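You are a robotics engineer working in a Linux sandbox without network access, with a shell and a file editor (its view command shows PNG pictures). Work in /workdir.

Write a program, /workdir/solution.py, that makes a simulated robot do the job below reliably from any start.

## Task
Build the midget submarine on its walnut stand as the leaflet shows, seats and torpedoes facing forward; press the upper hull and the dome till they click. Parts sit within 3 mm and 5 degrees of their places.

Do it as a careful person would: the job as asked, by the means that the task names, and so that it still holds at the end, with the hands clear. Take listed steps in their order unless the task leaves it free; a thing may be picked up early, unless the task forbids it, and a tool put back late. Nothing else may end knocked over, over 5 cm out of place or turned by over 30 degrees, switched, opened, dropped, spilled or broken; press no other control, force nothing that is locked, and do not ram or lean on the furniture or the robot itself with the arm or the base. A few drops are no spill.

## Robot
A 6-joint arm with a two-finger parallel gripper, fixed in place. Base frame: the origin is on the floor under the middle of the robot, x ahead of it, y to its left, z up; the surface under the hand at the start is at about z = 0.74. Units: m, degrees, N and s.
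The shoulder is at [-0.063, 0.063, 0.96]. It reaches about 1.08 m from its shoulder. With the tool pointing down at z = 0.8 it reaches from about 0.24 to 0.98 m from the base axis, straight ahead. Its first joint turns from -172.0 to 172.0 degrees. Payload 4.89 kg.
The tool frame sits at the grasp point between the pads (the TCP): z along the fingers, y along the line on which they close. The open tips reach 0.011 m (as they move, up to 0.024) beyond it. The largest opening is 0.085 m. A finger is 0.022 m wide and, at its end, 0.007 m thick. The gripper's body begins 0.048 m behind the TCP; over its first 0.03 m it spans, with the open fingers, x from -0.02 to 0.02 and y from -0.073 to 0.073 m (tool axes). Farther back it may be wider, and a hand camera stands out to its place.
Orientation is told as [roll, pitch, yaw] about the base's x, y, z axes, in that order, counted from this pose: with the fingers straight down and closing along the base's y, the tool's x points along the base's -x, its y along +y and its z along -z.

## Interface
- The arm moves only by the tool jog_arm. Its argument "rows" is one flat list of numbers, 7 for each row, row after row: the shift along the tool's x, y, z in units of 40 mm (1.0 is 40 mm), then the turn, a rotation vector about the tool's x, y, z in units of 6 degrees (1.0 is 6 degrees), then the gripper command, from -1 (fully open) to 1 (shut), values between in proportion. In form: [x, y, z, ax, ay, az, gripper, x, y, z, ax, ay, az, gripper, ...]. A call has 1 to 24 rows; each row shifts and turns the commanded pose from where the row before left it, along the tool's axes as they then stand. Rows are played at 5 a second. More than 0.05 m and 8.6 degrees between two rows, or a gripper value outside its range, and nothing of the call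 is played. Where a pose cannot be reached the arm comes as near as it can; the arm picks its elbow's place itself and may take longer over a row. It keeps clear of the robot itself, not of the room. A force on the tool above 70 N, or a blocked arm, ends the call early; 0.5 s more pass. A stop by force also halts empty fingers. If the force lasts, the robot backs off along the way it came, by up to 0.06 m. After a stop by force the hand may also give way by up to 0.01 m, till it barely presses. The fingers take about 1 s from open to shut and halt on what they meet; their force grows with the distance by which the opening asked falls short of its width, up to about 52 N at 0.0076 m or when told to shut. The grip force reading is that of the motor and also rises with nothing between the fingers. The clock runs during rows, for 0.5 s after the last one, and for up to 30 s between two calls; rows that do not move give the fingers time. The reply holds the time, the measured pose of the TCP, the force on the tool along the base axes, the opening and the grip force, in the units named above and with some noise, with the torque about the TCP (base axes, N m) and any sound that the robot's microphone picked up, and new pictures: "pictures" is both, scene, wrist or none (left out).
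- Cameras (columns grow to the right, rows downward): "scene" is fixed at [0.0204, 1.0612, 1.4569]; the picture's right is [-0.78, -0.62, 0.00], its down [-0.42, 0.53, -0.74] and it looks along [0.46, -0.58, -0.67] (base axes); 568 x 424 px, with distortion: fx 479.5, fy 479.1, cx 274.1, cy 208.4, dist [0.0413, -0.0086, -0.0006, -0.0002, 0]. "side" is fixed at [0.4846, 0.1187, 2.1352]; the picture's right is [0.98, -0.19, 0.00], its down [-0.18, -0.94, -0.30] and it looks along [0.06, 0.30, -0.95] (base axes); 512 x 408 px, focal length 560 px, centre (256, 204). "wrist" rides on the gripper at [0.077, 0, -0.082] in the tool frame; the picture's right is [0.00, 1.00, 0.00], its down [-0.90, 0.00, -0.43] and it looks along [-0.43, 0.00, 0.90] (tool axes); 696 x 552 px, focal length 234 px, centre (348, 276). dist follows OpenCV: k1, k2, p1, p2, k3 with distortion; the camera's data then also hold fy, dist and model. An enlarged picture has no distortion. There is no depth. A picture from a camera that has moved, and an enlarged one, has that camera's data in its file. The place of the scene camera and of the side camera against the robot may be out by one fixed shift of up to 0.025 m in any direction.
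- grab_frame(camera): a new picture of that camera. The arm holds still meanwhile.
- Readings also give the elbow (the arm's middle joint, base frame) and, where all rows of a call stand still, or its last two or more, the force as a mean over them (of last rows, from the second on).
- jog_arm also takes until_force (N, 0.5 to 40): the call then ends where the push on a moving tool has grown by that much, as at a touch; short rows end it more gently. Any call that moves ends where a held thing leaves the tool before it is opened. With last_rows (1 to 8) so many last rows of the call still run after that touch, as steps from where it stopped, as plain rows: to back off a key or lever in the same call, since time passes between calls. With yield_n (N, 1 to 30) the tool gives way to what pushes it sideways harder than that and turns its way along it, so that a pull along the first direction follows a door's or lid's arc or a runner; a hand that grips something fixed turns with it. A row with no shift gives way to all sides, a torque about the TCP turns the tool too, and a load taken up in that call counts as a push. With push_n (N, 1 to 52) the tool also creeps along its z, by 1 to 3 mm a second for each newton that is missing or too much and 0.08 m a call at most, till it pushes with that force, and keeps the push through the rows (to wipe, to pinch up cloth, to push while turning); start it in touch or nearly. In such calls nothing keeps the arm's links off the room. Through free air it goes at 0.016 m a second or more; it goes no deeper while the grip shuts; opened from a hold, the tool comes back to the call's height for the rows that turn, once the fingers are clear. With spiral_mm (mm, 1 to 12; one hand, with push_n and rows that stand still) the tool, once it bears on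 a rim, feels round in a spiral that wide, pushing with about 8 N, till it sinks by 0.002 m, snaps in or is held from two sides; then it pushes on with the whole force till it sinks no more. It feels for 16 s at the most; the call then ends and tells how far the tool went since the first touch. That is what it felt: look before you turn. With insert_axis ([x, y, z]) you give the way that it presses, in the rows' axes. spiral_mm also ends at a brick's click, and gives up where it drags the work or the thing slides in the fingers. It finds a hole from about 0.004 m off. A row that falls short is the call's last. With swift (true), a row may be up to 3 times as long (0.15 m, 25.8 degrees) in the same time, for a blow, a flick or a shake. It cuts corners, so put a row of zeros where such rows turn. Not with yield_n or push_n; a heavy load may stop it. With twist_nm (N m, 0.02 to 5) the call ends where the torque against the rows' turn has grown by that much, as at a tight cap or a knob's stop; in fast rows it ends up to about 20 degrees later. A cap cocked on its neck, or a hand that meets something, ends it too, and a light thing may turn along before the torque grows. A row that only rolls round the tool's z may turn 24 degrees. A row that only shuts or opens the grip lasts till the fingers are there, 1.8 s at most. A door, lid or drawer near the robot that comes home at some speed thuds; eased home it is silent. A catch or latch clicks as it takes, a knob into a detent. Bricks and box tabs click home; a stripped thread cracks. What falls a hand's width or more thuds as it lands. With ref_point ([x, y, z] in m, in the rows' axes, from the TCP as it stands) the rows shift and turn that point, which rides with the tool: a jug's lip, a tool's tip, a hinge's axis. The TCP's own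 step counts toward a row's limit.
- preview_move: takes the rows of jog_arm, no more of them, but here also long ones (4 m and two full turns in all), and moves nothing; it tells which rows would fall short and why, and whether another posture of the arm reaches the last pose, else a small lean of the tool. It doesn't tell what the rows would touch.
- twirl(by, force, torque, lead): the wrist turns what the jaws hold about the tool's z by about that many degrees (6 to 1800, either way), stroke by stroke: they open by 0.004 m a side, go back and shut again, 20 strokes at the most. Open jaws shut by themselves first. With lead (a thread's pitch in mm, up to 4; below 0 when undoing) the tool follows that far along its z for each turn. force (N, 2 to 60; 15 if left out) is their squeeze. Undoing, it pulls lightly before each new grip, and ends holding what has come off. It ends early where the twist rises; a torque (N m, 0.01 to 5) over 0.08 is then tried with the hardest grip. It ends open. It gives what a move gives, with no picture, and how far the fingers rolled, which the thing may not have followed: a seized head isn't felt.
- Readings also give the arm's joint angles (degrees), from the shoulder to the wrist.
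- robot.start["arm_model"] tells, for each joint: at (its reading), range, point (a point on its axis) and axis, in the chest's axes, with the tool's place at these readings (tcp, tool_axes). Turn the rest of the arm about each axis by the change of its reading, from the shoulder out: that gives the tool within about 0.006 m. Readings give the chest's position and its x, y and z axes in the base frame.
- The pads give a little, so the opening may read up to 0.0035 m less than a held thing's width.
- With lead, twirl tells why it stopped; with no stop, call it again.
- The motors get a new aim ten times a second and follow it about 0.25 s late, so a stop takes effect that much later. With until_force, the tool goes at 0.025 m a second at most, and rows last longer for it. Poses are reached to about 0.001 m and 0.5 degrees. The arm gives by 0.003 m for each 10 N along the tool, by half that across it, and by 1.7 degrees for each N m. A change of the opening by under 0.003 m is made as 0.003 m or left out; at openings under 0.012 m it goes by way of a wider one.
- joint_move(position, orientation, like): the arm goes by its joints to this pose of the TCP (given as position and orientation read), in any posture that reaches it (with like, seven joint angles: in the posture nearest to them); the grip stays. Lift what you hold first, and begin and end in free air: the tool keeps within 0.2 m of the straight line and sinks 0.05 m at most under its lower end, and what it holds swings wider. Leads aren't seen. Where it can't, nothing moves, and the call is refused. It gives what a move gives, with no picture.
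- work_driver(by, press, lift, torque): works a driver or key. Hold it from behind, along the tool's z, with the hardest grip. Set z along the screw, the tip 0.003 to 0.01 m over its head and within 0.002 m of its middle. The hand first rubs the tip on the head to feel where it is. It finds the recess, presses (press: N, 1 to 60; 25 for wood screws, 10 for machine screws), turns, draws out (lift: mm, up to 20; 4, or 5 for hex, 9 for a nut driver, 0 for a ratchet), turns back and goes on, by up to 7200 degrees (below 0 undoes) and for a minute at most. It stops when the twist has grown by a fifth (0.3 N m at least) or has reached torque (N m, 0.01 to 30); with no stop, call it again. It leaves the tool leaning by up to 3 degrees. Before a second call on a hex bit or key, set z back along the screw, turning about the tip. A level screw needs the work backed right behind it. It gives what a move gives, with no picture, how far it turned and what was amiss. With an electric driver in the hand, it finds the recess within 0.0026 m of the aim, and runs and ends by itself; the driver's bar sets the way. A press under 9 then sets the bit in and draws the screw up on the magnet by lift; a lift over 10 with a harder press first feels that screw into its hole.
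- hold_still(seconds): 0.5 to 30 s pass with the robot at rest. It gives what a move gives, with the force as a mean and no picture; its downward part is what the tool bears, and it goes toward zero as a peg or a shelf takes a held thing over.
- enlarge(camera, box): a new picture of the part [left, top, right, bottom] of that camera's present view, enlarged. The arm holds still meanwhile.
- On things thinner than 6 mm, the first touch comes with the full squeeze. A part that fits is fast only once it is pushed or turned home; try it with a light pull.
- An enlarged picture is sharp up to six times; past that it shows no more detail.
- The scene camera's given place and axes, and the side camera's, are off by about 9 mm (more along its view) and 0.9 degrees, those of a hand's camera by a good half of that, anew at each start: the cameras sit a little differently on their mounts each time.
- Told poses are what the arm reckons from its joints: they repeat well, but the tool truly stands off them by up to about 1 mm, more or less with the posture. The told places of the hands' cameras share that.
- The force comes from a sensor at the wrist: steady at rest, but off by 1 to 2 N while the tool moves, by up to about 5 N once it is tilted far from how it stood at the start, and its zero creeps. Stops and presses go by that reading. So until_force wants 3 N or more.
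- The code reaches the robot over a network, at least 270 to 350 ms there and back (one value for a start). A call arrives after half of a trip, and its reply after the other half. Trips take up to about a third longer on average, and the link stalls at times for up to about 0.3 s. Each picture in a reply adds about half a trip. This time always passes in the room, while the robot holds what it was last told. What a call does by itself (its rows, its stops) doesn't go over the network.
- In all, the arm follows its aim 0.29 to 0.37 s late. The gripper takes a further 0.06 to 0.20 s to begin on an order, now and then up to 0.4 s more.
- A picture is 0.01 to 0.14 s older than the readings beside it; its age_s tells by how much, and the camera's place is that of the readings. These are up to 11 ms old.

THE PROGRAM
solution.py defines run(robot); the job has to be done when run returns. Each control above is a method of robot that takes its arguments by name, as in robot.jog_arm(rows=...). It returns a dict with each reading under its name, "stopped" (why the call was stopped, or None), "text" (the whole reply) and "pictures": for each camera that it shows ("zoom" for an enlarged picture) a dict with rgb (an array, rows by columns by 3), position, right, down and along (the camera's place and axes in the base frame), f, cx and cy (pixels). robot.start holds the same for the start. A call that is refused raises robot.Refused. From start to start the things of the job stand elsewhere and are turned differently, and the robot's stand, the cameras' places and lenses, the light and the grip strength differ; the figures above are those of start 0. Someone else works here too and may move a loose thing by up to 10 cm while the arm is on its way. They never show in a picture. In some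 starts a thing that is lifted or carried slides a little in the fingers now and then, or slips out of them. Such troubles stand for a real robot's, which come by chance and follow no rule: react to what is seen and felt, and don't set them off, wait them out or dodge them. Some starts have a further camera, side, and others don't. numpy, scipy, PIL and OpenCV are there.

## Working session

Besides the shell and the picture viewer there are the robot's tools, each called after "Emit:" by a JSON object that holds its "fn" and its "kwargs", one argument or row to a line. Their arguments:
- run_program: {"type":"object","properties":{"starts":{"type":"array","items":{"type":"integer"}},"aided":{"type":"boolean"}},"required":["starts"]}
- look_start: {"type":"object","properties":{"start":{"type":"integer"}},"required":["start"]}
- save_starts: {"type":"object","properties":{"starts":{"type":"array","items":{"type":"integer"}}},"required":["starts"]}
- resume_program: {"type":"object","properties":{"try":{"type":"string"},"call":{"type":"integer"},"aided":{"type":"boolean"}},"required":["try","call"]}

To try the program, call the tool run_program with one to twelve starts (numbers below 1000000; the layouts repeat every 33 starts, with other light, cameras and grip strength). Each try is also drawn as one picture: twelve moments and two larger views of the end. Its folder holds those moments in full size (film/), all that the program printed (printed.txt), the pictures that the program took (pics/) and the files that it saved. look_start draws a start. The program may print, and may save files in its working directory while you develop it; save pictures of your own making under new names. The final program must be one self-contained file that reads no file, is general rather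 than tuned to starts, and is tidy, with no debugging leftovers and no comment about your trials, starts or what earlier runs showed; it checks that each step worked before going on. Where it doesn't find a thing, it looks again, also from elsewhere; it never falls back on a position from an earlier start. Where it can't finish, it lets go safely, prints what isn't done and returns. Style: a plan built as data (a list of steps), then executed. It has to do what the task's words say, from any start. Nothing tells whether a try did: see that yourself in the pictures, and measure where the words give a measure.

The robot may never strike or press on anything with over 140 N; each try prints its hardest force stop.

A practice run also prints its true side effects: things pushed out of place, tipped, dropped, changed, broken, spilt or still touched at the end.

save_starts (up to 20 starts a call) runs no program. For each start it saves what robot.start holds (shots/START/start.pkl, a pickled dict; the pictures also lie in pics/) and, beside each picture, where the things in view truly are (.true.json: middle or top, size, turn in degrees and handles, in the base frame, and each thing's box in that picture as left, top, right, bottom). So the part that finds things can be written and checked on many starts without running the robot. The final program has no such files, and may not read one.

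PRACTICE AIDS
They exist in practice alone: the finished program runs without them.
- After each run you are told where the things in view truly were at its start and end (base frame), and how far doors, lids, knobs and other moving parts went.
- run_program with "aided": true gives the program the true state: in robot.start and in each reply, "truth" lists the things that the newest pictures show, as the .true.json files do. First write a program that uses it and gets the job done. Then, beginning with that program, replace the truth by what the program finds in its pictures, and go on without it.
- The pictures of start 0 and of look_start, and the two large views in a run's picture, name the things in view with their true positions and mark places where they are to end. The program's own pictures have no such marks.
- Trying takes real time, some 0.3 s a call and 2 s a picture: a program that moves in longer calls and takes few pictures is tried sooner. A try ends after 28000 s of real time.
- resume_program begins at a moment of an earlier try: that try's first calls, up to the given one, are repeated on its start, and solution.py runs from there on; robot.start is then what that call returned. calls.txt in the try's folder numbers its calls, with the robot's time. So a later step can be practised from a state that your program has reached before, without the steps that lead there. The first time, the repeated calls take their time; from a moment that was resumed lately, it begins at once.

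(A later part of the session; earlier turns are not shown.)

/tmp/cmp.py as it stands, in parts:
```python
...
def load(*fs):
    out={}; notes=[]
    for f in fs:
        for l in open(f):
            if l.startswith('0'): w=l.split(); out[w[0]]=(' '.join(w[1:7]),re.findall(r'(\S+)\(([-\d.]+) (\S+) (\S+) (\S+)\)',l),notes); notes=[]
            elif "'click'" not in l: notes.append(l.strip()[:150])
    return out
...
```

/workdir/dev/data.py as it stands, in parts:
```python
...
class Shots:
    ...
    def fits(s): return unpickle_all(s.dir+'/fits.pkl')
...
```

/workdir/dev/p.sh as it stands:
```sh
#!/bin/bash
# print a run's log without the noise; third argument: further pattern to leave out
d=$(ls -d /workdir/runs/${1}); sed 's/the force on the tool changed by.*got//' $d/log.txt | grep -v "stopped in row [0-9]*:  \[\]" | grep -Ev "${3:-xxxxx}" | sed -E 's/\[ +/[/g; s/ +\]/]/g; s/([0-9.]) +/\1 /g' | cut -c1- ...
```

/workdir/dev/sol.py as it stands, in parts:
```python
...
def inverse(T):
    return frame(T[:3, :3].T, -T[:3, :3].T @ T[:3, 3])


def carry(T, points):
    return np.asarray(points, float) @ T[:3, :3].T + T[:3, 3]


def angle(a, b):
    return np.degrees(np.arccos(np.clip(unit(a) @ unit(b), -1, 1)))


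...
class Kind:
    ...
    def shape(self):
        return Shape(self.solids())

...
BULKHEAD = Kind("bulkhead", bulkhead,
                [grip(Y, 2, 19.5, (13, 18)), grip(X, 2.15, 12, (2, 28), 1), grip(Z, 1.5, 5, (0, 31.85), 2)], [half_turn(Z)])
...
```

```bash
cd /workdir && cat src/90_build.py src/60_plan.py; cat dev/wrap.py
```

```text
# ---------------------------------------------------------------- carrying out the plan

TRIES_PER_STEP = 12
TOLERANCE = (2.4, 4.0)
MOST_HEEL = 1.5
SNAGS = (Trouble, ValueError, IndexError, cv2.error)


class Builder:
    """Works through the steps of the plan."""

    def __init__(self, scout):
        self.scout, self.fitter, self.bench, self.arm = scout, Fitter(scout), scout.bench, scout.arm
        self.done, self.clicks_before, self.tries = {}, {}, Counter()
        self.surveyed, self.focus = False, None

    def left(self):
        return [step for step in PLAN if step.label not in self.done]

    def silent(self, step):
        """Whether the step's click is still to be heard."""
        return bool(step.click) and self.arm.clicks == self.clicks_before.setdefault(step.label, self.arm.clicks)

    def flaws(self):
        """What is amiss with the finished boat."""
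        hull = self.done[LOWER_HULL.name]
        seated = LOWER_HULL.same(hull.pose, hull.carrier.pose @ shift(BOAT_PLACE), 3, 5)
        return [f"the click of the {step.label}" for step in PLAN if self.silent(step)] + ["the boat's seating"] * (not seated)

    def build(self):
        """Goes on till the plan is done and reviewed, or one step has failed too often; returns what is not done."""
        while True:
            step = next(iter(self.left()), None)
            label = step.label if step else "last look"
            self.tries[label] += 1
            if self.tries[label] > TRIES_PER_STEP:
                return [step.label for step in self.left()] or [label]
            try:
                if not self.surveyed:
                    self.fitter.withdraw()
                    self.scout.take_stock(self.focus)
                if not self.surveyed or not step or step.kind is UPPER_HULL:
                    self.review()
                self.surveyed = True
                if not step:
                    return self.flaws()
                self.advance(step)
            except SNAGS as snag:
                print(f"{label}: {snag}")
                self.surveyed, self.focus = False, np.r_[self.arm.pose[:2, 3], self.bench.mat[2, 3] + 20]

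    def advance(self, step):
        """Carries the step's part once: to its place or, if it has to be turned over, to a spot on the mat."""
        bench, fitter = self.bench, self.fitter
        carrier = bench.one(step.carrier)
        loose = [thing for thing in bench.things if thing.kind is step.kind and not thing.carrier]
        if not carrier or not loose:
            raise Trouble(f"the {(step.kind if carrier else step.carrier).name} is not in sight")
        place = carrier.pose @ shift(step.place)
        if step.kind is LOWER_HULL:
            self.make_room(Thing(LOWER_HULL, place))
        part = min(loose, key=lambda thing: apart(thing.pose, place)[0])
        if not step.kind.same(part.pose, place, 6, 10) or not self.check(step, part, carrier):
            self.scout.examine(part)
            self.clicks_before[step.label] = self.arm.clicks
            goals = np.array([goal for twin in step.kind.twins for goal in variants(step.kind, place @ twin, 2.5)])
            whim = max(self.tries[step.label] - 3, 0)
            plan = plan_carry(bench, self.arm.linkage, part, goals, place[:3, :3] @ step.way, whim)
            if not plan.final:
                return fitter.carry_aside(part, plan)
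            fitter.take(part, plan)
            fitter.insert(step, carrier, inverse(carrier.pose) @ plan.goal)
            fitter.let_go(plan.release)
        if self.silent(step):
            fitter.click(carrier.pose @ shift(step.place) @ shift(step.click))
            self.tries[step.label, "press"] += 1
        if not self.check(step, part, carrier):
            raise Trouble("it does not sit in its place")
        if self.silent(step) and self.tries[step.label, "press"] < 3:
            raise Trouble("it has not clicked")
        part.carrier, self.done[step.label] = carrier, part
        carrier.riders.append(part)

    def make_room(self, hull):
        """Carries the loose parts aside that would be hard to get at under the hull."""
        def cost(part):
            return rate_holds(bench, linkage, part, holds_of(part.kind), np.array(variants(part.kind, part.pose)), PICK).cost.min()

        bench, linkage = self.bench, self.arm.linkage
        for part in [thing for thing in bench.things if thing.kind.small and not thing.carrier]:
            if LOWER_HULL.shape.clearance(carry(inverse(hull.pose), part.points), 70).min() < 70:
                bench.things.append(hull)
                hampered = cost(part)
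                bench.things.remove(hull)
                if hampered > cost(part) + 1.2:
                    self.scout.examine(part)
                    spots = lay_bys(bench, part, [-part.pose[2, :3], *steady_downs(part.kind)])
                    goals = spots[self.tries[LOWER_HULL.name] % len(spots) - 1]
                    self.fitter.carry_aside(part, plan_carry(bench, linkage, part, goals, -Z))

    def sits(self, step, part, carrier, views):
        """Whether the views show the part in its place."""
        place = carrier.pose @ shift(step.place)
        found = self.scout.confirm(part, place, views)
        if found.support > 0.4 and found.length > 25:
            part.move(found.pose)
            return step.kind.same(part.pose, place, *TOLERANCE)
        return False

    def check(self, step, part, carrier):
        """Whether a close look shows the part in its place."""
        views = self.scout.close_ups(padded(part.points, 8), 2, *part.family)
        self.scout.align(carrier, views)
        return self.sits(step, part, carrier, views)

    def review(self):
        """Looks over all that is mounted: rights the boat, and takes up anew what has left its place."""
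        scout, stand, hull = self.scout, self.bench.one(STAND), self.done.get(LOWER_HULL.name)
        if not hull:
            return
        for _ in range(4):
            views = scout.close_ups(np.concatenate([thing.points for thing in stand.family]), 4, *stand.family)
            hull.move(scout.measure(hull, views).pose)
            if abs(90 - angle(hull.pose[:3, 1], Z)) < MOST_HEEL or self.tries["righting"] > 5:
                break
            self.tries["righting"] += 1
            self.fitter.right(hull)
        shut_in = [step.label for step in PLAN if step.place[2] == POCKET_FLOOR and UPPER_HULL.name in self.done]
        for step in PLAN:
            part = self.done.get(step.label)
            if part and step.kind not in (LOWER_HULL, UPPER_HULL) and step.label not in shut_in:
                pose = part.pose
                in_place = self.sits(step, part, part.carrier, views)
                part.move(pose)
                if not in_place and not self.check(step, part, part.carrier):
                    self.undo(part)
                    raise Trouble(f"the {step.label} has left its place")

    def undo(self, part):
        """Counts a part, and all that was mounted on it, as loose again."""
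        part.carrier.riders.remove(part)
        for thing in part.family:
            self.done = {label: other for label, other in self.done.items() if other is not thing}
            thing.carrier, thing.riders = None, []

    def retire(self):
        """Lets go of whatever is held and raises the hand clear of the work."""
        with contextlib.suppress(*SNAGS):
            self.fitter.withdraw()
            pilot = self.scout.pilot
            pilot.travel(pilot.raised(self.arm.pose, self.bench.mat[2, 3] + 230))


def run(robot):
    arm = Arm(robot)
    camera = Camera(arm)
    try:
        bench = Bench(find_mat(arm, camera))
    except Trouble as trouble:
        print(f"Nothing is done: {trouble}.")
        return
    builder = Builder(Scout(camera, Pilot(arm, bench)))
    left = builder.build()
    builder.retire()
    print(f"Not done: {', '.join(left)}." if left else "The submarine is built.")


# ---------------------------------------------------------------- the plan

# The pads close along an axis to a width; the patches, drawn midway between them, are where they have to bear.
Grip = namedtuple("Grip", "axis width patches cost")


def grip(axis, x, y, z, cost=0.0):
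    """A grip across a box: the pads close along the axis, on the box's two faces."""
    corners = box(x, y, z)
    patch = np.stack(np.meshgrid(*np.linspace(corners.min(0), corners.max(0), 11).T), -1).reshape(-1, 3)
    return Grip(axis, np.ptp(corners @ axis), [patch - np.outer((patch - patch.mean(0)) @ axis, axis)], cost)


def half_turn(axis, through=(0, 0, 0)):
    return about(through, turn(axis, 180))


STAND = Kind("stand", stand, tips=False)
NAMEPLATE = Kind("nameplate", nameplate,
                 [grip(Y, 10, 2.04, (3, 22.5)), grip(X, 35, 1.5, (2.5, 22.5), 3), grip(X, 35, 2, (15, 19), 3),
                  grip(Z, 10, 1, (0, 23.4), 3)], [half_turn(Z)])
LOWER_HULL = Kind("lower hull", lower_hull, [grip(Y, (2, 22), 24, (-12, -3))])
UPPER_HULL = Kind("upper hull", upper_hull, [grip(Y, (-3, 17), 5, (27, 32.5)), grip(Y, (0, 20), 24, (3, 6), 3)])
MOTOR = Kind("motor", motor,
             [grip(X, 10.55, 6, (14, 25)), grip(Y, 7, 10.55, (18.55, 18.55), 0.5), grip(X, 11.6, 12, (1, 13)),
              grip(Y, 11, 12.6, (1, 13)), grip(Z, 8, 0, (0, 29.1), 1)], [half_turn(Z)])
ENGINE = Kind("engine", engine,
              [grip(Y, 12, 12.6, (1, 22)), grip(X, 17.6, 12, (1, 22), 0.2), grip(Z, 12, 5, (0, 27.4), 1)], [half_turn(Z)])
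BATTERY = Kind("battery", battery,
               [grip(Y, 13, 12.6, (1, 24)), grip(X, 13.6, 12, (1, 24), 0.2), grip(Z, 13, 12, (0, 24.5), 1)], [half_turn(Z)])
SEAT = Kind("seat", seat,
            [grip(Y, (-9.5, 8.5), 10.55, (16, 21)), grip(Y, 10, 12.6, (1, 15.5)), grip(X, 10.55, 12, (1, 15.5), 0.2)])
BULKHEAD = Kind("bulkhead", bulkhead,
                [grip(Y, 2, 19.5, (13, 18)), grip(X, 2.15, 12, (2, 28), 1), grip(Z, 1.5, 5, (0, 31.85), 2)], [half_turn(Z)])
FIN = Kind("tail fin", fin,
           [grip(Y, 12, 6.45, (1, 10.5)), grip(X, 14, 6, (1, 10.5), 0.5), grip(Y, (-13, 1), 1.86, (13, 27), 1.5),
            grip(Z, (-13, -4), 1.5, (0, 33.7), 3)])
CASING = Kind("bow casing", casing,
              [grip(Y, (-15, 7), 8.93, (1, 12)), grip(Z, (-15, 7), 8, (0, 12.6), 0.5), grip(X, 30.85, 1.9, (1, 12), 1)])
TOWER = Kind("conning tower", tower,
             [grip(Y, (-8, 16), 15, (1, 31)), grip(Z, 5, 5, (0, 38), 2), grip(X, (-40.4, 42), 3, (1, 31), 2)])
MAST = Kind("air mast", mast, [grip(Y, 0, 8, (36.3, 39.7)), grip(Y, 0, 4.92, (15, 33))], axle=Z)
PERISCOPE = Kind("periscope", periscope, [grip(Y, 0, 5.48, (16, 34))], axle=Z)
DOME = Kind("dome", dome, [grip(Y, 0, 10.9, (1, 9))], axle=Z)
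PROPELLER = Kind("propeller", propeller, [grip(Y, 5.5, 14.9, 0), grip(X, 6, 9, 9, 1)], [half_turn(Z)], axle=X)
TORPEDO = Kind("torpedo", torpedo, [grip(Y, (-3, 17), 9.08, 0)], axle=X)

# The order in which things are looked for: the large and the plainly coloured first.
INVENTORY = (STAND, LOWER_HULL, UPPER_HULL, TORPEDO, TORPEDO, TOWER, BATTERY, BATTERY, MOTOR, ENGINE, SEAT, SEAT,
             NAMEPLATE, PROPELLER, BULKHEAD, BULKHEAD, CASING, FIN, DOME, MAST, PERISCOPE)

# A part goes to its place in the carrier's frame, along a way, for the last so many millimetres in a guide.
# Some have to be rocked home about a point, and some are pressed at a point till they click. The fin and
# the torpedoes are only laid on, since a push so far from the pillars would tip the boat.
Step = namedtuple("Step", "label kind carrier place depth way rock click push", defaults=(-Z, None, None, True))
PLAN = [
    Step("nameplate", NAMEPLATE, STAND, (0, -13.05, 19.3), 6.4),
    Step("lower hull", LOWER_HULL, STAND, BOAT_PLACE, 8.6, rock=(10, 0, -25.5)),
    Step("motor", MOTOR, LOWER_HULL, (-71, 0, POCKET_FLOOR), 12),
    Step("engine", ENGINE, LOWER_HULL, (-38, 0, POCKET_FLOOR), 12),
    Step("aft battery", BATTERY, LOWER_HULL, (63, 0, POCKET_FLOOR), 12),
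    Step("fore battery", BATTERY, LOWER_HULL, (94, 0, POCKET_FLOOR), 12),
    Step("aft seat", SEAT, LOWER_HULL, (2, 0, POCKET_FLOOR), 12),
    Step("fore seat", SEAT, LOWER_HULL, (27, 0, POCKET_FLOOR), 12),
    Step("aft bulkhead", BULKHEAD, LOWER_HULL, (-14.5, 0, POCKET_FLOOR), 12),
    Step("fore bulkhead", BULKHEAD, LOWER_HULL, (43.5, 0, POCKET_FLOOR), 12),
    Step("upper hull", UPPER_HULL, LOWER_HULL, (0, 0, 0), 20, click=(12, 0, 33.8)),
    Step("tail fin", FIN, UPPER_HULL, (-135, 0, 18), 7, push=False),
    Step("bow casing", CASING, UPPER_HULL, (92.9, 0, 26.8), 7),
    Step("conning tower", TOWER, UPPER_HULL, (12, 0, 26.8), 7),
    Step("air mast", MAST, TOWER, (-28, 0, 17.95), 13.9),
    Step("periscope", PERISCOPE, TOWER, (28, 0, 17.95), 13.9),
    Step("dome", DOME, TOWER, (0, 0, 31.85), 6.2, click=(0, 0, 20.85)),
    Step("propeller", PROPELLER, LOWER_HULL, (-171, 0, -2.1), 15, way=X),
    Step("port torpedo", TORPEDO, LOWER_HULL, (10, CRADLE_Y, -15.3), 10, push=False),
    Step("starboard torpedo", TORPEDO, LOWER_HULL, (10, -CRADLE_Y, -15.3), 10, push=False),
]
"""dev wrapper: logging proxy, checkpoints"""
import resource,sys,pickle,time,os,traceback; sys.path.insert(0,'/workdir/dev')
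import sol
from sol import *
np.set_printoptions(suppress=True,precision=2,linewidth=200)
KINDS={k.name:k for k in INVENTORY}
class Proxy:
    def __init__(s,robot,start=None,n=0):
        s.r=robot; s.start=start or robot.start; s.n=n; s.Refused=robot.Refused; s.verbose=False
    def __getattr__(s,name):
        f=getattr(s.r,name)
        def g(**k):
            rep=f(**k); s.n+=1
            if rep.get('stopped') or s.verbose and name!='enlarge' or 'click' in rep['text'] or 'thud' in rep['text']:
                print('   #%d %s t=%.1f'%(s.n,name,rep['time_s']),{a:b for a,b in k.items() if a!='rows'},len(k.get('rows',[]))//7,np.array(rep['position'])*1000,rep['orientation'],'F',rep['wrist_force'],'M',rep['moment'],'op',rep['opening'],rep['finger_force'],'|',rep['stopped'],[l for l in rep['text'].split('\n') if 'click' in l or 'thud' in l],[k for k in rep if k not in s.start and k not in ('text','stopped','mean force')] if 'click' in rep['text'] else '')
            odd=[l for l in rep['text'].split('\n') if l.split(':')[0] not in USUAL and not l.startswith(('stopped','joints allow'))]
            if odd and name=='jog_arm': print('   #%d ODD'%s.n,odd,[k for k in rep if k not in s.start and k not in USUAL])
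            return rep
        return g
USUAL={'time_s','position','orientation','wrist_force','mean force','moment','opening','finger_force','joint angles','elbow','chest position','chest axes','',"joints allow a turn about the tool's z of"}
SHOTS=[]
_shoot=Camera.shoot
def shoot(self,*a,**k):
    v=_shoot(self,*a,**k); v.n=self.arm.robot.n
    with open('shots.pkl','ab') as f: pickle.dump(dict(n=v.n,f=v.f,centre=v.centre,tool=v.tool,opening=self.arm.opening,load=self.arm.load and (self.arm.load.kind.name,self.arm.load_pose),mount=self.mount,cast=v.cast),f)
    return v
Camera.shoot=shoot
def dump_bench(b):
    ix={id(t):i for i,t in enumerate(b.things)}
    return dict(mat=b.mat,things=[(t.kind.name,t.pose,t.carrier is not None,[ix[id(r)] for r in t.riders]) for t in b.things],worth=[t.worth for t in b.things],
        fixtures=[(f.kind.shape.solids,f.pose) for f in b.fixtures[1:]],leaflet=b.leaflet and b.leaflet.solids)
def load_bench(d):
    b=Bench(d['mat']); b.things=[Thing(KINDS[n],p) for n,p,_,_ in d['things']]
    for t,(_,_,m,r) in zip(b.things,d['things']): t.riders=[b.things[i] for i in r]; [setattr(q,'carrier',t) for q in t.riders]
    for t,w in zip(b.things,d.get('worth',[])): t.worth=w
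    for so,p in d['fixtures']: b.add_fixture(Shape(so),p)
    b.leaflet=d['leaflet'] and Shape(d['leaflet'])
    return b
def checkpoint(robot,cam,bench,extra=None,tag=''):
    if not os.path.exists('start.pkl'): pickle.dump(robot.start,open('start.pkl','wb'))
    pickle.dump(dict(n=robot.n,mount=cam.mount,bench=dump_bench(bench),asked=cam.arm.asked,extra=extra),open('ck%d.pkl'%robot.n,'wb'))
    print('== checkpoint',robot.n,tag,'t=%.0f cpu=%.0f mem=%d'%(cam.arm.reply['time_s'],time.process_time(),resource.getrusage(0).ru_maxrss/1024))
def restore(robot,run,n):
    d=pickle.load(open(f'/workdir/runs/{run}/ck{n}.pkl','rb'))
    px=Proxy(robot,pickle.load(open(f'/workdir/runs/{run}/start.pkl','rb')),n)
    arm=Arm(px); arm.note(robot.start); arm.aim=arm.pose; arm.asked=d['asked']; cam=Camera(arm); cam.mount=d['mount']
    return px,arm,cam,load_bench(d['bench']),d['extra']
def rel(ref,T):
    D=inverse(ref)@T; return 't%s r%s'%(D[:3,3].round(2),np.degrees(spin_vector(D)).round(2))
def show_bench(b):
    for t in b.things: print('  ',t.kind.name,carry(inverse(b.mat),t.middle).round(1),'tilt %.1f'%angle(t.pose[:3,2],Z),'base',t.middle.round(1))
    print('   rests',[carry(inverse(b.mat),f.middle).round().tolist() for f in b.fixtures[1:]])
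def logged(cls,name,fn):
    f=getattr(cls,name); inner=getattr(sol,fn)
    def g(self,*a,**k):
        def fit2(shape,guess,views,*b,**c):
            r=inner(shape,guess,views,*b,**c); kn=next((k.name for k in INVENTORY if k.shape is shape),'whole'); print('    %s %s #%s: %s sup %.2f len %d'%(name,kn,views[-1].n,rel(guess,r.pose),r.support,r.length))
            with open('fits.pkl','ab') as fh: pickle.dump(dict(name=name,kind=kn,guess=guess,pose=r.pose,views=[v.n for v in views],bench=[(t.kind.name,t.pose) for t in self.bench.things]),fh)
            return r
        setattr(sol,fn,fit2)
        try: return f(self,*a,**k)
        finally: setattr(sol,fn,inner)
    setattr(cls,name,g)
for n,fn in (('sight','fit'),('measure','best_fit'),('align','best_fit')): logged(Scout,n,fn)
_cf=Scout.confirm
def cf(self,part,place,views):
    f0=sol.fit; out=[]
    def f(*a,**k):
        r=f0(*a,**k)
        if not out: out.append(r); print('    square %s #%s: %s sup %.2f len %d'%(part.kind.name,views[-1].n,rel(a[1],r.pose),r.support,r.length))
        return r
    sol.fit=f
    try: r=_cf(self,part,place,views)
    finally: sol.fit=f0
    with open('fits.pkl','ab') as fh: pickle.dump(dict(name='confirm',kind=part.kind.name,guess=place,pose=r.pose,views=[v.n for v in views],bench=[(t.kind.name,t.pose) for t in self.bench.things]),fh)
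    print('  RESULT',part.kind.name,'square' if r is out[0] else 'FREE',rel(place,part.kind.nearest_twin(r.pose,place)),'%.2f/%d'%(r.support,r.length)); return r
Scout.confirm=cf
_sl=Scout.sight_load
def sl(self,*x):
    a=self.arm; g=a.load_pose; out=[]; f0,b0=sol.fit,sol.best_fit
    def f(*x,**k):
        r=f0(*x,**k)
        if not out: out.append(r)
        return r
    def b(*x,**k): r=b0(*x,**k); out.append(r); return r
    sol.fit,sol.best_fit=f,b; slid=None
    try: slid=_sl(self,*x); return slid
    finally:
        sol.fit,sol.best_fit=f0,b0; print('    %s #%d'%('SLID '+rel(g,a.load_pose) if slid else 'load',a.robot.n),*['%s %.2f/%d |'%(rel(g,r.pose),r.support,r.length) for r in out])
        with open('fits.pkl','ab') as fh: pickle.dump(dict(name='load',kind=a.load.kind.name,guess=g,pose=a.load_pose,views=[a.robot.n]),fh)
Scout.sight_load=sl
_seek=Scout.seek
def seek(self,kind,*ev):
    t=_seek(self,kind,*ev)
    if getattr(self,'n_stock',0)>1 or not t or t.worth<.45: print('    seek',kind.name,t and '%.2f %s tilt %d'%(t.worth,carry(inverse(self.bench.mat),t.middle).round(),angle(t.pose[:3,2],Z)))
    return t
Scout.seek=seek
_ts=Scout.account
def ts(self,*a): pickle.dump(dict(bench=dump_bench(self.bench),views=[v.n for v in a[0]],focus=a[1],mount=self.camera.mount),open('acc%d.pkl'%self.arm.robot.n,'wb')); self.n_stock=getattr(self,'n_stock',0)+1; _ts(self,*a); print('  stock taken t=%.0f cpu=%.0f'%(self.arm.reply['time_s'],time.process_time()))
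Scout.account=ts
def tolog(): sys.stdout=open('log.txt','w',buffering=1)
def verbose():
    """logs takes, seats, presses, results; checkpoints after each step"""
    take,seat,press,check,rock,play=Fitter.take,Fitter.seat,Arm.press,Builder.check,Fitter.rock,Arm.play
    def take2(s,thing,plan):
        print('TAKE',thing.kind.name,'final %d cost %.1f w %.1f open %d/%d tilt %d>%d'%(plan.final,plan.cost,plan.width,plan.opening,plan.release or -1,angle((plan.source@plan.hold)[:3,2],-Z),-1 if plan.goal is None else angle((plan.goal@plan.hold)[:3,2],-Z)),'tip',carry(plan.hold,(0,0,tip_depth(plan.width))).round(1),'axis',plan.hold[:3,1].round(),'#%d t=%.0f'%(s.arm.robot.n,s.arm.reply['time_s']))
        take(s,thing,plan); print('    held: op %.1f f %s'%(s.arm.opening,s.arm.reply['finger_force']))
    def seat2(s,step,tool,way):
        g=tool@inverse(s.arm.hold); s.goal=g; r=seat(s,step,tool,way); print('  in %.1f'%r,rel(g,s.arm.load_pose),'#%d'%s.arm.robot.n); return r
    def rock2(s,*a): rock(s,*a); print('  rocked',rel(s.goal,s.arm.load_pose))
    def press2(s,way,force,free,reach):
        out=[]; p0=s.pose
        def play2(*a,**k): r=play(s,*a,**k); out.append('%.1f:%.0f'%((s.pose-p0)[:3,3]@way,(free-s.force)@way)); return r
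        s.play=play2
        try: return press(s,way,force,free,reach)
        finally: del s.play; print('  press',force,' '.join(out))
    right=Fitter.right
    def right2(s,hull): print('RIGHTING %.1f'%(90-angle(hull.pose[:3,1],Z))); right(s,hull); print('  force',s.arm.force)
    Fitter.right=right2
    adv=Builder.advance
    def adv2(s,step,*a):
        checkpoint(s.arm.robot,s.scout.camera,s.bench,{k:s.bench.things.index(t) for k,t in s.done.items()},'before '+step.label); adv(s,step,*a)
    Builder.advance=adv2
    Fitter.take,Fitter.seat,Arm.press,Fitter.rock=take2,seat2,press2,rock2
def sabotage(p=.35,most=8,seed=None,always=()):
    """practice only: lets go of a part in mid-carry, to exercise the recovery"""
    rng=np.random.default_rng(seed); ins,play=Fitter.insert,Arm.play; st=dict(seen=set(),n=0,armed=None)
    def ins2(s,step,*a):
        if step.label not in st['seen'] and st['n']<most and rng.random()<(.85 if step.label in always else p): st['armed']=s.bench
        st['seen'].add(step.label)
        try: ins(s,step,*a)
        finally: st['armed']=None
    def play2(s,poses,*a,**k):
        b=st['armed']
        if not b or len(poses)<4: return play(s,poses,*a,**k)
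        st['armed']=None; P=np.array([carry(inverse(b.one(STAND).pose)@T@inverse(s.hold),s.load.kind.shape.middle) for T in poses])
        w=np.r_[0,np.linalg.norm(np.diff(P[:,:2],axis=0),axis=1)]*np.where((np.abs(P[:,0])<190)&(np.abs(P[:,1]-35)<100),1,.12)+1e-6
        i=max(1,rng.choice(len(w),p=w/w.sum())-1); st['n']+=1; print('DROP',s.load.kind.name,'at',P[i].round(),'#%d'%s.robot.n)
        s.load=None; poses=[s.aim,*poses[:i+2]]; g=lambda o:float(np.clip(1-2*o/85,-1,1))
        rows=[[*q[:3,3]/40,*np.degrees(spin_vector(q))/6,g(s.asked+22 if j>=i else s.asked)] for j,q in enumerate(inverse(A)@B for A,B in zip(poses,poses[1:]))]
        rows+=[[0]*6+[g(s.asked+22)]]*2; cut=max(len(rows)-24,0)
        for c in [rows[j:min(j+24,cut)] for j in range(0,cut,24)]+[rows[cut:]]: s.note(s.robot.jog_arm(rows=np.ravel(c).tolist()))
        s.aim=s.pose; s.asked=min(s.asked+22,85); raise Trouble('it slipped out of the fingers')
    Fitter.insert,Arm.play=ins2,play2
```

```bash
cd /workdir && dev/p.sh 035_start3353 200 | grep -A60 "DROP bulkhead" | head -90; sed -n '/def examine/,/def sight_load/p' src/80_scout.py
```

```text
DROP bulkhead at [-80. 76. 141.] #584
   #585 jog_arm t=1314.9 {} 15 [433.6 545.5 910.6] [-0.3, 0.1, -45.2] F [-0.1, -1.8, -0.4] M [0.26, -0.01, 0.01] op 0.0526 0.1 | None ['heard: thud'] 
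   #585 ODD ['heard: thud'] ['heard']
fore bulkhead: it slipped out of the fingers
    seek bulkhead 0.81 [-64. 106. 2.] tilt 89
    align whole #629: t[-0.32 0.33 -0.] r[0. -0. 0.14] sup 0.74 len 554
  stock taken t=1388 cpu=201
    measure lower hull #638: t[0.36 -0.1 -0.26] r[0. 0.01 -0.15] sup 0.73 len 1729
    square nameplate #638: t[-0.07 0.03 -0.13] r[0. -0. 0.04] sup 0.85 len 162
  RESULT nameplate square t[-0.07 0.03 -0.13] r[0. -0. 0.04] 0.85/162
    square motor #638: t[-0.01 -0.27 -0.04] r[0. -0. 0.02] sup 0.63 len 264
    measure motor #638: t[0.41 0.22 -0.25] r[1.61 -0.75 0.06] sup 0.65 len 261
  RESULT motor square t[0.01 0.27 -0.04] r[-0. 0. 0.02] 0.63/264
    square engine #638: t[-0.08 -0.08 0.57] r[0. 0. 0.01] sup 0.66 len 543
    measure engine #638: t[-0.15 0.02 0.58] r[0.4 0.14 0.05] sup 0.66 len 542
  RESULT engine square t[-0.08 -0.08 0.57] r[0. 0. 0.01] 0.66/543
    square battery #638: t[0.44 -0.04 0.36] r[0. 0. 0.11] sup 0.72 len 352
  RESULT battery square t[0.44 -0.04 0.36] r[0. 0. 0.11] 0.72/352
    square battery #638: t[-0.01 -0.18 0.11] r[0. -0. -0.08] sup 0.71 len 319
  RESULT battery square t[0.01 0.18 0.11] r[-0. 0. -0.08] 0.71/319
    square seat #638: t[-0.05 -0.25 -0.01] r[0. -0. 0.2] sup 0.70 len 157
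  RESULT seat square t[-0.05 -0.25 -0.01] r[0. -0. 0.2] 0.70/157
    square seat #638: t[-0.02 0.17 -0.08] r[0. -0. 0.09] sup 0.65 len 199
    measure seat #638: t[0.19 0.16 -0.08] r[0.11 -0.67 0.15] sup 0.66 len 200
  RESULT seat square t[-0.02 0.17 -0.08] r[0. -0. 0.09] 0.65/199
    square bulkhead #638: t[-0.15 -0.02 0.09] r[0. -0. 0.14] sup 0.80 len 96
  RESULT bulkhead square t[-0.15 -0.02 0.09] r[0. -0. 0.14] 0.80/96
== checkpoint 638 before fore bulkhead t=1407 cpu=209 mem=603
    measure bulkhead #647: t[0. 0. 0.] r[0. -0. -0.] sup 0.85 len 174
TAKE bulkhead final 0 cost 21.5 w 31.9 open 37/42 tilt 0>0 tip [2.1 9.3 15.9] axis [-0. -0. -1.] #647 t=1434
    sight bulkhead #650: t[-0. 0. -0.05] r[0.01 0. -0.] sup 0.80 len 97
    held: op 31.6 f 37.1
    load #655 t[0.02 0.12 0.2] r[0.01 0. 0.18] 0.97/85 | t[-0.15 0.03 0.21] r[0.04 -0.01 0.34] 0.96/84 | t[-0.13 0.04 0.21] r[0.05 0. 0.59] 0.96/84 |
== checkpoint 658 before fore bulkhead t=1488 cpu=238 mem=603
    measure bulkhead #667: t[-0. 0. -0.] r[0.01 0. -0.] sup 0.87 len 191
TAKE bulkhead final 0 cost 9.9 w 39.0 open 49/49 tilt 44>31 tip [-5.5 -0. 7.8] axis [0. -1. 0.] #667 t=1512
    sight bulkhead #670: t[0.12 -0.16 0.53] r[0.02 -0. -0.] sup 0.96 len 129
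    held: op 37.8 f 25.3
    load #675 t[0.06 0.06 0.05] r[0. -0.1 -0.02] 0.95/105 | t[0.14 0.05 -0.51] r[0.02 -0.04 -0.07] 0.95/104 | t[0.14 0.05 -0.5] r[0.02 -0.04 -0.07] 0.95/104 |
== checkpoint 678 before fore bulkhead t=1548 cpu=245 mem=603
    measure bulkhead #695: t[-0.01 0. 0.] r[0.01 0.02 -0.01] sup 0.74 len 174
TAKE bulkhead final 0 cost 8.4 w 39.0 open 49/49 tilt 38>15 tip [-5.6 -0. 6.6] axis [0. -1. 0.] #695 t=1588
    sight bulkhead #698: t[0.18 -0.07 0.3] r[0.05 0. -0.02] sup 0.99 len 73
    held: op 38.6 f 33.7
    load #704 t[-0.12 0.09 -0.08] r[-0. 0.18 -0.01] 0.82/158 | t[-0.1 0.02 0.23] r[0. 0.2 -0.04] 0.82/157 | t[-0.11 0.02 0.24] r[0. 0.23 -0.04] 0.82/157 |
== checkpoint 707 before fore bulkhead t=1626 cpu=255 mem=603
    measure bulkhead #716: t[-0. 0. 0.] r[0. 0. 0.] sup 0.79 len 193
TAKE bulkhead final 0 cost 10.9 w 39.0 open 49/49 tilt 44>31 tip [-5.5 0. 7.8] axis [0. 1. 0.] #716 t=1647
    sight bulkhead #719: t[-0.01 -0.16 0.18] r[0.05 -0. -0.] sup 0.67 len 178
    held: op 38.2 f 29.2
    load #725 t[0.18 -0.19 0.2] r[0. -0.09 -0.] 0.74/93 | t[-0.07 -0.18 0.24] r[0.01 0.04 -0.04] 0.75/93 | t[0.36 -0.18 0.3] r[0.02 -1.83 -0.04] 0.79/118 |
== checkpoint 728 before fore bulkhead t=1688 cpu=263 mem=603
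    measure bulkhead #744: t[0. -0. 0.] r[-0. -0. 0.] sup 0.73 len 192
TAKE bulkhead final 0 cost 10.4 w 39.0 open 49/49 tilt 44>31 tip [-5.7 0. 8.1] axis [0. 1. 0.] #744 t=1727
    sight bulkhead #747: t[-0. -0.12 -0.13] r[-0.03 -0. 0.] sup 0.72 len 178
    held: op 37.8 f 25.9
    SLID t[-0.21 -0.16 0.92] r[0.07 -0.08 -0.03] #752 t[0.77 -0.19 0.82] r[0.01 -0.26 -0.] 0.74/93 | t[-0.21 -0.16 0.92] r[0.07 -0.08 -0.03] 0.74/93 | t[0.39 -0.15 0.98] r[0.16 -3.12 -0.07] 0.80/118 |
== checkpoint 755 before fore bulkhead t=1760 cpu=273 mem=603
    measure bulkhead #771: t[0. -0. 0.] r[0. -0. -0.] sup 0.75 len 177
TAKE bulkhead final 0 cost 8.2 w 39.0 open 49/49 tilt 34>15 tip [-5.6 0. 6.6] axis [0. 1. 0.] #771 t=1797
    sight bulkhead #774: t[0.04 -0.34 0.08] r[0. 0. -0.] sup 0.82 len 192
    def examine(self, thing):
        """Measures a loose thing from close by, and from all round if it is tipped, unclear or has moved."""
        tipped = angle(thing.pose[:3, 2], Z) > 10 and thing.kind.axle is not X
        for count in (4, 4, 4) if tipped else (2, 4, 4, 4):
            before, views = thing.pose, self.close_ups(thing.points, count, thing)
            find = self.recognise(thing, views)
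            pose = lettering_up(find.pose, views) if thing.kind is NAMEPLATE else find.pose
            thing.move(thing.kind.nearest_twin(pose, before))
            if thing.kind.same(pose, before, 10, 181 if count > 2 else 30) and (count > 2 or find.support > 0.55):
                return thing.move(self.measure(thing, views).pose)
        raise Trouble(f"the {thing.kind.name} cannot be made out")

    def recognise(self, thing, views):
        """Finds a loose thing in close-ups of where it was; if it is not there, it is struck from the record."""
        bench, kind = self.bench.without(thing), thing.kind
        evidence = [Evidence(view, bench.mat, bench.things) for view in views]
        find = judge(kind, thing.pose, evidence, bench)
        for extent in ((50, 50), (50, 50, HEAP)):
            if not convincing(find):
                find = search(kind, evidence, bench, carry(inverse(bench.mat), thing.middle)[:2], extent)
        find = disambiguate(kind, find, evidence, bench, thorough=True)
        if not convincing(find):
            self.bench.things.remove(thing)
            self.phantoms.append(thing)
            raise Trouble(f"the {kind.name} is not where it was")
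        return find

    def measure(self, thing, views):
        """Fits a thing freely, from where it is thought to be."""
        return best_fit(thing.kind.shape, thing.pose, views, self.bench.blockers(thing),
                        hops_along(*thing.pose[:3, :3].T), slack=(4, 4, 4, 5, 5, 5))

    def confirm(self, part, place, views):
        """A part's fit: square in its place, unless it clearly lies otherwise. The boat as a whole may heel."""
        square = fit(part.kind.shape, part.kind.nearest_twin(place, part.pose), views, self.bench.blockers(part),
                     (2, 1.5, 1, 0.7), (0.2, 0.2, 0.2, 0.01, 0.01, 0.5))
        odds = -1 if part.kind is LOWER_HULL else 0.22
        free = self.measure(part, views) if square.support < 0.9 - odds else square
        return square if square.support > free.support - odds else free

    def align(self, thing, views, *left_out):
        """Shifts the stand on the mat till a thing of the assembly, with what is mounted on it, fits the views."""
        parts = [part for part in thing.family if part not in left_out]
        found = best_fit(thing.joined(parts).shape, thing.pose, views, self.bench.blockers(*parts),
                         hops_along(*thing.pose[:3, :2].T, lengths=(3,)), slack=(3, 3, 0.01, 0.001, 0.001, 1))
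        if found.support < 0.4:
            raise Trouble(f"the {thing.kind.name} is not where it should be")
        thing.root.move(found.pose @ inverse(thing.pose) @ thing.root.pose)

    def survey(self, stand):
        """Measures the stand itself from all round; it is taken to lie flat on the mat."""
        flat = swing(stand.pose[:3, 2], Z) @ frame(stand.pose[:3, :3])
        stand.move(shift(*stand.pose[:2, 3], self.bench.mat[2, 3]) @ flat)
        self.align(stand, self.close_ups(stand.points, 3, *stand.family), *stand.family[1:])

    def in_view(self, thing):
        """Whether other things leave most of a thing open to the camera, from where the hand now is."""
        eye = (self.arm.pose @ self.camera.mount)[:3, 3]
        return hidden(carry(thing.pose, thing.kind.coarse_skin), eye, self.bench.blockers(thing)).mean() < 0.5

    def sight(self, thing, points):
        """Places a thing as it lies from where the hand now is: by its own edges, or by all that is joined to it."""
        for subject, room, enough in ((thing, 0, 0.42), (thing.root, 60, 0.34)):
            kind = subject.joined(subject.family) if room else thing.kind
            view = self.camera.frame_up(padded(points, room))
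            pivot = carry(inverse(subject.pose), points.mean(0))
            found = fit(kind.shape, subject.pose, [view], self.bench.blockers(*subject.family if room else [thing]),
                        (2.5, 1.5, 1, 0.7), (0.6, 0.6, 0.02 if thing.root.kind is STAND else 0.15, 0.001, 0.001, 0.5), pivot=pivot)
            moved = apart(found.pose @ shift(pivot), subject.pose @ shift(pivot))
            if found.support > enough and found.length > 40 and np.all(np.less(moved, (2.5, 3))):
                return thing.root.move(found.pose @ inverse(subject.pose) @ thing.root.pose)
        raise Trouble(f"the {thing.kind.name} is not where it was")

    def sight_load(self, doubt=0.0):
```

```bash
cd /workdir && sed -n '/def bulkhead/,/^def /p' src/20_kit.py; sed -n '/^def gripper/,/^def [a-z]/p' src/*.py | head -50; cat src/65_world.py; cat dev/t24.py
```

```text
def bulkhead():
    yield Solid(np.r_[box(2.15, 12.6, (1, 12.35)), box(1.35, 11.8, (0, 0))], "cream")
    yield Solid(rod(X, 2.15, 19.5, (0, 0, 12.35), 10, (0, 180)), "cream")


def mast():
def gripper(opening):
    """The hand in the tool's frame; its first two solids are the pads."""
    def pivot(y, z, radius=5.0):
        return [(y + radius * np.cos(a), z + radius * np.sin(a)) for a in np.arange(8) * np.pi / 4]

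    y, tip = opening / 2, tip_depth(opening)
    crank = 0.508 - np.arcsin((y - 5.7) / 57.5)
    knuckle = pivot(30.6 + 32.1 * np.cos(crank), -83.5 + 32.1 * np.sin(crank))
    inner, outer = pivot(y + 7.5, tip - 44.5), pivot(y + 25.5, tip - 51)
    links = [([(y, tip), (y + 7.5, tip), (y, tip - 37.5), (y + 7.5, tip - 37.5)], 11),
             ([(y + 7.5, tip - 8), (y + 12.5, tip - 9), (y + 13.5, tip - 19)] + inner + outer, 7.5),
             (outer + knuckle, 13.5), (inner + pivot(13.2, -77.5, 6), 19.5)]
    bodies = [prism(X, np.array(outline) * (side, 1), half) for outline, half in links for side in SIDES]
    bodies += [rod(Z, (-290, -105), 40, sides=12), np.r_[rod(Z, (-105, -105), 38, sides=12), box(19, 30, (-64, -64))],
               box((-60, -33), 17, (-123, -78)), carry(CAMERA_MOUNT, box(17, 17, (-30, -8))),
               prism(Y, [(30, -122), (30, -138), (85, -92), (85, -108)], 8)]
    return Shape(Solid(points, "black") for points in bodies)


# ---------------------------------------------------------------- the arm

DOWN = np.diag([-1.0, 1.0, -1.0])
FULL_OPENING = 85.0
ROWS_PER_CALL = 24
GIVE = 0.3  # millimetres by which the arm gives for each newton


class Trouble(Exception):
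    """Something that keeps the present step from going on as planned."""


class Linkage:
    """The arm's geometry in the posture that it starts in."""

    def __init__(self, start):
        model = start["arm_model"]
        joints = [k for k, axis in enumerate(model["axis"]) if any(axis)]
        axis = np.array(model["axis"])[joints]
        *point, tcp = 1000 * (np.r_[np.array(model["point"])[joints], [model["tcp"]]] + start["chest position"])
        self.limits = np.array(model["range"])[joints]
        self.shoulder = point[0]
        self.side = (point[4] - point[0]) @ axis[1]
        self.upper, self.fore = (np.linalg.norm(np.cross(point[k + 1] - point[k], axis[1])) for k in (1, 2))
        self.wrist = (point[4] - point[5]) @ axis[4]
        self.hand = (tcp - point[4]) @ axis[5]

    def solve(self, poses):
        """For a stack of tool poses: joint angles, reach to spare and the middles of the arm's last housings."""
        x, y, z, tcp = np.moveaxis(poses[:, :3], 2, 0)
        hub = tcp - self.hand * z


# ---------------------------------------------------------------- the bench as it is known

class Thing:
    """A thing on the bench; the parts that are mounted on it move along with it."""

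    def __init__(self, kind, pose, worth=0.0):
        self.kind, self.pose, self.worth = kind, pose, worth
        self.riders, self.carrier = [], None

    @property
    def root(self):
        return self.carrier.root if self.carrier else self

    @property
    def family(self):
        return [self] + [thing for rider in self.riders for thing in rider.family]

    def joined(self, things):
        """Some things as one kind of thing, in the frame of this one."""
        parts = [(thing.kind.shape, inverse(self.pose) @ thing.pose) for thing in things]
        return Kind(self.kind.name, lambda: [solid.moved(pose) for shape, pose in parts for solid in shape.solids],
                    tips=self.kind.tips)

    @property
    def points(self):
        return carry(self.pose, self.kind.outermost)

    @property
    def middle(self):
        return carry(self.pose, self.kind.shape.middle)

    def bears(self, place):
        """Whether a part is mounted at this place of its frame."""
        return any(apart(rider.pose, self.pose @ shift(place))[0] < 6 for rider in self.riders)

    def move(self, pose):
        pose = frame(spin(spin_vector(pose)), pose[:3, 3])
        for rider in self.riders:
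            rider.move(pose @ inverse(self.pose) @ rider.pose)
        self.pose = pose


class Bench:
    """The mat, the things, and the rests and the leaflet that are to be left alone."""

    def __init__(self, mat):
        self.mat, self.things, self.fixtures, self.leaflet = mat, [], [], None
        self.misses = []  # poses in which the tool has failed to take something
        self.add_fixture(Shape([Solid(box(*MAT[:2], (-MAT[2], 0)), "mat")]), mat)

    def add_fixture(self, shape, pose):
        self.fixtures.append(Thing(Kind("fixture", lambda: shape.solids), pose))

    def rest_at(self, point):
        return next((rest for rest in self.fixtures[1:] if rest.kind.shape.clearance(carry(inverse(rest.pose), [point]))[0] < 3), None)

    def one(self, kind):
        return next((thing for thing in self.things if thing.kind is kind), None)

    def missing(self):
        """The kinds of the things that are not on record, once for each."""
        return [kind for k, kind in enumerate(INVENTORY)
                if sum(thing.kind is kind for thing in self.things) < INVENTORY[:k + 1].count(kind)]

    def without(self, *things):
        bench = copy.copy(self)
        bench.things = [thing for thing in self.things if thing not in things]
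        return bench

    def others(self, *left_out):
        return [thing for thing in self.things + self.fixtures[1:] if thing not in left_out]

    def blockers(self, *left_out):
        return [(thing.kind.shape, thing.pose) for thing in self.others(*left_out)]

    def top(self):
        return max(thing.points[:, 2].max() for thing in self.things)

    def spikes(self, level):
        """Points on the small things and at the tips of the large ones, above a level."""
        points = np.concatenate([carry(thing.pose, thing.kind.coarse_skin) if thing.kind.small else thing.points
                                 for thing in self.things] + [np.zeros((0, 3))])
        return points[points[:, 2] > level]

    def obstacles(self, centre, *left_out):
        """Points on everything round a centre, close together where it is near."""
        rim = self.fixtures[0].kind.shape.lines[:2]
        points = [carry(self.mat, np.linspace(*rim, 300).reshape(-1, 3))]
        for thing in self.others(*left_out):
            near = thing.kind.shape.clearance(carry(inverse(thing.pose), [centre]), 70)[0] < 70
            fine = carry(thing.pose, thing.kind.fine_skin if near else np.zeros((0, 3)))
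            points += [fine[np.linalg.norm(fine - centre, axis=1) < 70], carry(thing.pose, thing.kind.coarse_skin)]
        points = np.concatenate(points)
        distance = np.linalg.norm(points - centre, axis=1)
        return points[(distance < 330) & (points[:, 2] > centre[2] - 60 + 0.3 * distance)]

    def clearance(self, points, limit, *left_out):
        """How far each point is from the nearest thing, wall or ground, up to the limit."""
        flat = points.reshape(-1, 3)
        walls = (WALLS - carry(inverse(self.mat), flat)[:, :2]).min(1, initial=limit)
        gaps = np.minimum(flat[:, 2] - ground_level(self.mat, flat), walls)
        for thing in self.others(*left_out):
            corners = thing.points
            rows = np.flatnonzero(flat[:, 2] < corners[:, 2].max() + limit)
            rows = rows[((flat[rows] > corners.min(0) - limit) & (flat[rows] < corners.max(0) + limit)).all(1)]
            gaps[rows] = np.minimum(gaps[rows], thing.kind.shape.clearance(carry(inverse(thing.pose), flat[rows]), limit))
        return gaps.reshape(points.shape[:-1])
from kin import *
arm,bench,d=state(sys.argv[1],int(sys.argv[2])); kind=KINDS[sys.argv[3]]
part=min([t for t in bench.things if t.kind is kind and not t.carrier],key=lambda t:t.middle[2]); holds=holds_of(kind); L=arm.linkage
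step=next(s for s in PLAN if s.kind is kind); place=bench.one(step.carrier).pose@shift(step.place); goals=np.array([place@t for t in kind.twins])
take=rate_holds(bench,L,part,holds,part.pose[None],PICK).cost[0]; put=rate_holds(bench,L,part,holds,goals,RELEASE).cost.min(0)
print('take',take.min(),np.isfinite(take).sum(),'put',put.min(),np.isfinite(put).sum())
for h in np.argsort(take)[:10]: print('  ',holds.width[h],holds.frames[h][:3,2].round(2),holds.frames[h][:3,0].round(2),take[h].round(1),put[h].round(1))
for p in lean_tos(bench,part):
    r=rate_holds(bench,L,part,holds,p[None],PICK_ANEW).cost[0]; print(carry(inverse(bench.one(STAND).pose),carry(p,kind.shape.middle)).round(),'lay',(take+r).min().round(1),'on',(r+put).min().round(1),r.min())
for h in np.flatnonzero(np.isfinite(put)): print('put',holds.width[h],holds.frames[h][:3,2].round(2),holds.frames[h][:3,0].round(2),holds.frames[h][:3,3].round(),put[h].round(1),[rate_holds(bench,L,part,holds,p[None],PICK_ANEW).cost[0,h].round(1).item() for p in lean_tos(bench,part)])
```

```bash
cd /workdir && cat > dev/t26.py <<'E'
from kin import *
import glob
run=sys.argv[1]; f=open(f'/workdir/runs/{run}/fits.pkl','rb'); F=[]
while True:
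    try: F.append(pickle.load(f))
    except EOFError: break
cks=sorted(int(p.split('ck')[-1][:-4]) for p in glob.glob(f'/workdir/runs/{run}/ck*.pkl'))
mat=pickle.load(open(f'/workdir/runs/{run}/ck{cks[-1]}.pkl','rb'))['bench']['mat']
ev=[]
for r in F:
    if r['kind']=='bulkhead' and r['name']=='measure' and r['views'][-1]>int(sys.argv[2]): ev.append((r['views'][-1],'seen',r['pose']))
for n in cks:
    if n>int(sys.argv[2]):
        for k,p,m,_ in pickle.load(open(f'/workdir/runs/{run}/ck{n}.pkl','rb'))['bench']['things']:
            if k=='bulkhead' and not m and angle(p[:3,2],Z)>20: ev.append((n,'believed',p))
for n,w,p in sorted(ev,key=lambda e:e[0]):
    q=inverse(mat)@p; print(n,w,carry(q,BULKHEAD.shape.middle).round(1),'up',q[:3,2].round(2),'normal',q[:3,0].round(2),'lean %.1f'%min(angle(q[:3,0],Z),angle(q[:3,0],-Z)),'low %.1f'%carry(q,BULKHEAD.shape.corners)[:,2].min())
E
cd dev && OMP_NUM_THREADS=1 python t26.py 035_start3353 640; OMP_NUM_THREADS=1 python t26.py 035_start3349 500;  OMP_NUM_THREADS=1 python t26.py 035_start3336 500; cat bycall.py
```

```text
647 seen [-64.1 105.9   2. ] up [0.81 0.58 0.  ] normal [ 0. -0. -1.] lean 0.3 low -0.3
658 believed [-41.3 -94.    2. ] up [ 0.5  -0.87  0.  ] normal [-0.   -0.01 -1.  ] lean 0.3 low -0.3
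667 seen [-41.5 -93.7   2. ] up [ 0.5  -0.87  0.  ] normal [ 0. -0. -1.] lean 0.2 low -0.2
695 seen [-392.5 -129.9   -2.6] up [0.93 0.05 0.37] normal [ 0.37  0.01 -0.93] lean 22.0 low -10.3
716 seen [ 376.3 -130.1    2. ] up [-1.  0.  0.] normal [-0. -0. -1.] lean 0.1 low -0.2
744 seen [-408.4 -129.9   -8.2] up [0.99 0.13 0.  ] normal [ 0. -0. -1.] lean 0.2 low -10.4
771 seen [-389.  -131.    -2.2] up [ 0.9  -0.    0.43] normal [ 0.43 -0.   -0.9 ] lean 25.7 low -10.6
799 seen [ 391.4 -130.8   -2.3] up [-0.93  0.1   0.36] normal [-0.36  0.   -0.93] lean 21.4 low -10.2
504 believed [-213.   226.2   -8.3] up [ 0.8  -0.59  0.01] normal [ 0. -0. -1.] lean 0.3 low -10.5
512 seen [-212.6  226.    -8. ] up [ 0.81 -0.59  0.  ] normal [ 0.  0. -1.] lean 0.2 low -10.2
528 seen [-325.4  150.1   15.7] up [ 0. -0.  1.] normal [ 1. -0. -0.] lean 90.0 low -0.2
564 seen [-402.3 -130.2   -7.8] up [ 1.   -0.04 -0.  ] normal [-0.  0. -1.] lean 0.0 low -9.9
592 seen [-403.5 -130.1   -7.7] up [ 0.97 -0.24  0.  ] normal [ 0.  0. -1.] lean 0.1 low -9.9
619 seen [-405.3 -129.7   -7.8] up [ 1.   -0.03  0.  ] normal [ 0.  0. -1.] lean 0.0 low -10.0
646 seen [-401.5 -128.8   -8.1] up [0.99 0.16 0.  ] normal [ 0. -0. -1.] lean 0.0 low -10.2
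675 seen [-395.2 -128.7   -3.2] up [0.94 0.   0.34] normal [ 0.34  0.   -0.94] lean 19.9 low -10.3
703 seen [-402.6  -29.7   -7.9] up [ 1.   -0.02  0.  ] normal [ 0. -0. -1.] lean 0.0 low -10.1
730 seen [-394.3 -129.5   -2.9] up [ 0.94 -0.    0.35] normal [ 0.35 -0.   -0.94] lean 20.8 low -10.2
749 seen [-377.6  -30.4    2.2] up [ 1.   -0.01 -0.  ] normal [-0.  0. -1.] lean 0.0 low -0.0
553 believed [-170.3  114.6    2. ] up [-0.82  0.58  0.  ] normal [ 0. -0.  1.] lean 0.3 low -0.2
561 seen [-170.3  114.6    2.2] up [-0.82  0.58  0.  ] normal [ 0. -0.  1.] lean 0.1 low 0.0
573 believed [-41.9 -93.4   2.1] up [-0.97  0.26  0.  ] normal [ 0. -0.  1.] lean 0.2 low -0.1
582 seen [-41.9 -93.2   1.9] up [-0.96  0.26  0.  ] normal [ 0. -0.  1.] lean 0.1 low -0.3
598 seen [-325.7  150.3   15.8] up [ 0. -0.  1.] normal [ 1.  0. -0.] lean 90.0 low -0.1
658 believed [-402.7 -130.2   -8.6] up [1.   0.03 0.02] normal [ 0.02  0.02 -1.  ] lean 1.6 low -11.3
662 seen [-325.8  150.7   15.9] up [-0. -0.  1.] normal [ 1.   -0.01  0.  ] lean 89.8 low -0.1
684 believed [-402.7 -130.2   -8.6] up [1.   0.03 0.02] normal [ 0.02  0.02 -1.  ] lean 1.6 low -11.3
693 seen [-402.7 -130.5   -8. ] up [1.   0.04 0.  ] normal [ 0.  0. -1.] lean 0.1 low -10.2
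712 seen [-379.4 -129.9    2. ] up [ 1.   -0.01  0.  ] normal [ 0.  0. -1.] lean 0.1 low -0.2
740 seen [-405.6 -129.6   -8.1] up [1.   0.04 0.  ] normal [ 0.  0. -1.] lean 0.0 low -10.2
767 seen [-403.4 -129.5   -8. ] up [ 1. -0.  0.] normal [ 0.  0. -1.] lean 0.0 low -10.2
794 seen [-406.3 -129.8   -8. ] up [ 1.   -0.01  0.  ] normal [ 0.  0. -1.] lean 0.1 low -10.1
822 seen [-405.2 -130.1   -8.1] up [ 1.   -0.02  0.  ] normal [ 0.  0. -1.] lean 0.1 low -10.3
849 seen [-400.5 -131.8   -8.1] up [ 0.97 -0.24  0.  ] normal [ 0.  0. -1.] lean 0.1 low -10.3
876 seen [-401.6 -129.4   -8. ] up [0.99 0.12 0.  ] normal [ 0.  0. -1.] lean 0.1 low -10.2
"""pictures by call number: bycall.py rundir scale cols call..."""
import sys,glob,cv2,numpy as np
d,s,c=sys.argv[1],float(sys.argv[2]),int(sys.argv[3])
calls=[l.split() for l in open(f'/workdir/runs/{d}/calls.txt')]
num=lambda f:int(f.split('/')[-1].split('_')[0])
fs=sorted(glob.glob(f'/workdir/runs/{d}/pics/*_zoom.png'),key=num); en=[int(cl[0]) for cl in calls if cl[3]=='enlarge']; m=dict(zip(en[::-1],fs[::-1]))
ims=[]
for k in map(int,sys.argv[4:]):
    im=cv2.resize(cv2.imread(m[k]),(int(696*s),int(552*s)),interpolation=cv2.INTER_AREA); cv2.putText(im,str(k),(4,16),0,.5,(255,0,255),2); ims.append(im)
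while len(ims)%c: ims.append(ims[0]*0)
cv2.imwrite('/tmp/a.png',np.vstack([np.hstack(ims[i:i+c]) for i in range(0,len(ims),c)]))
```

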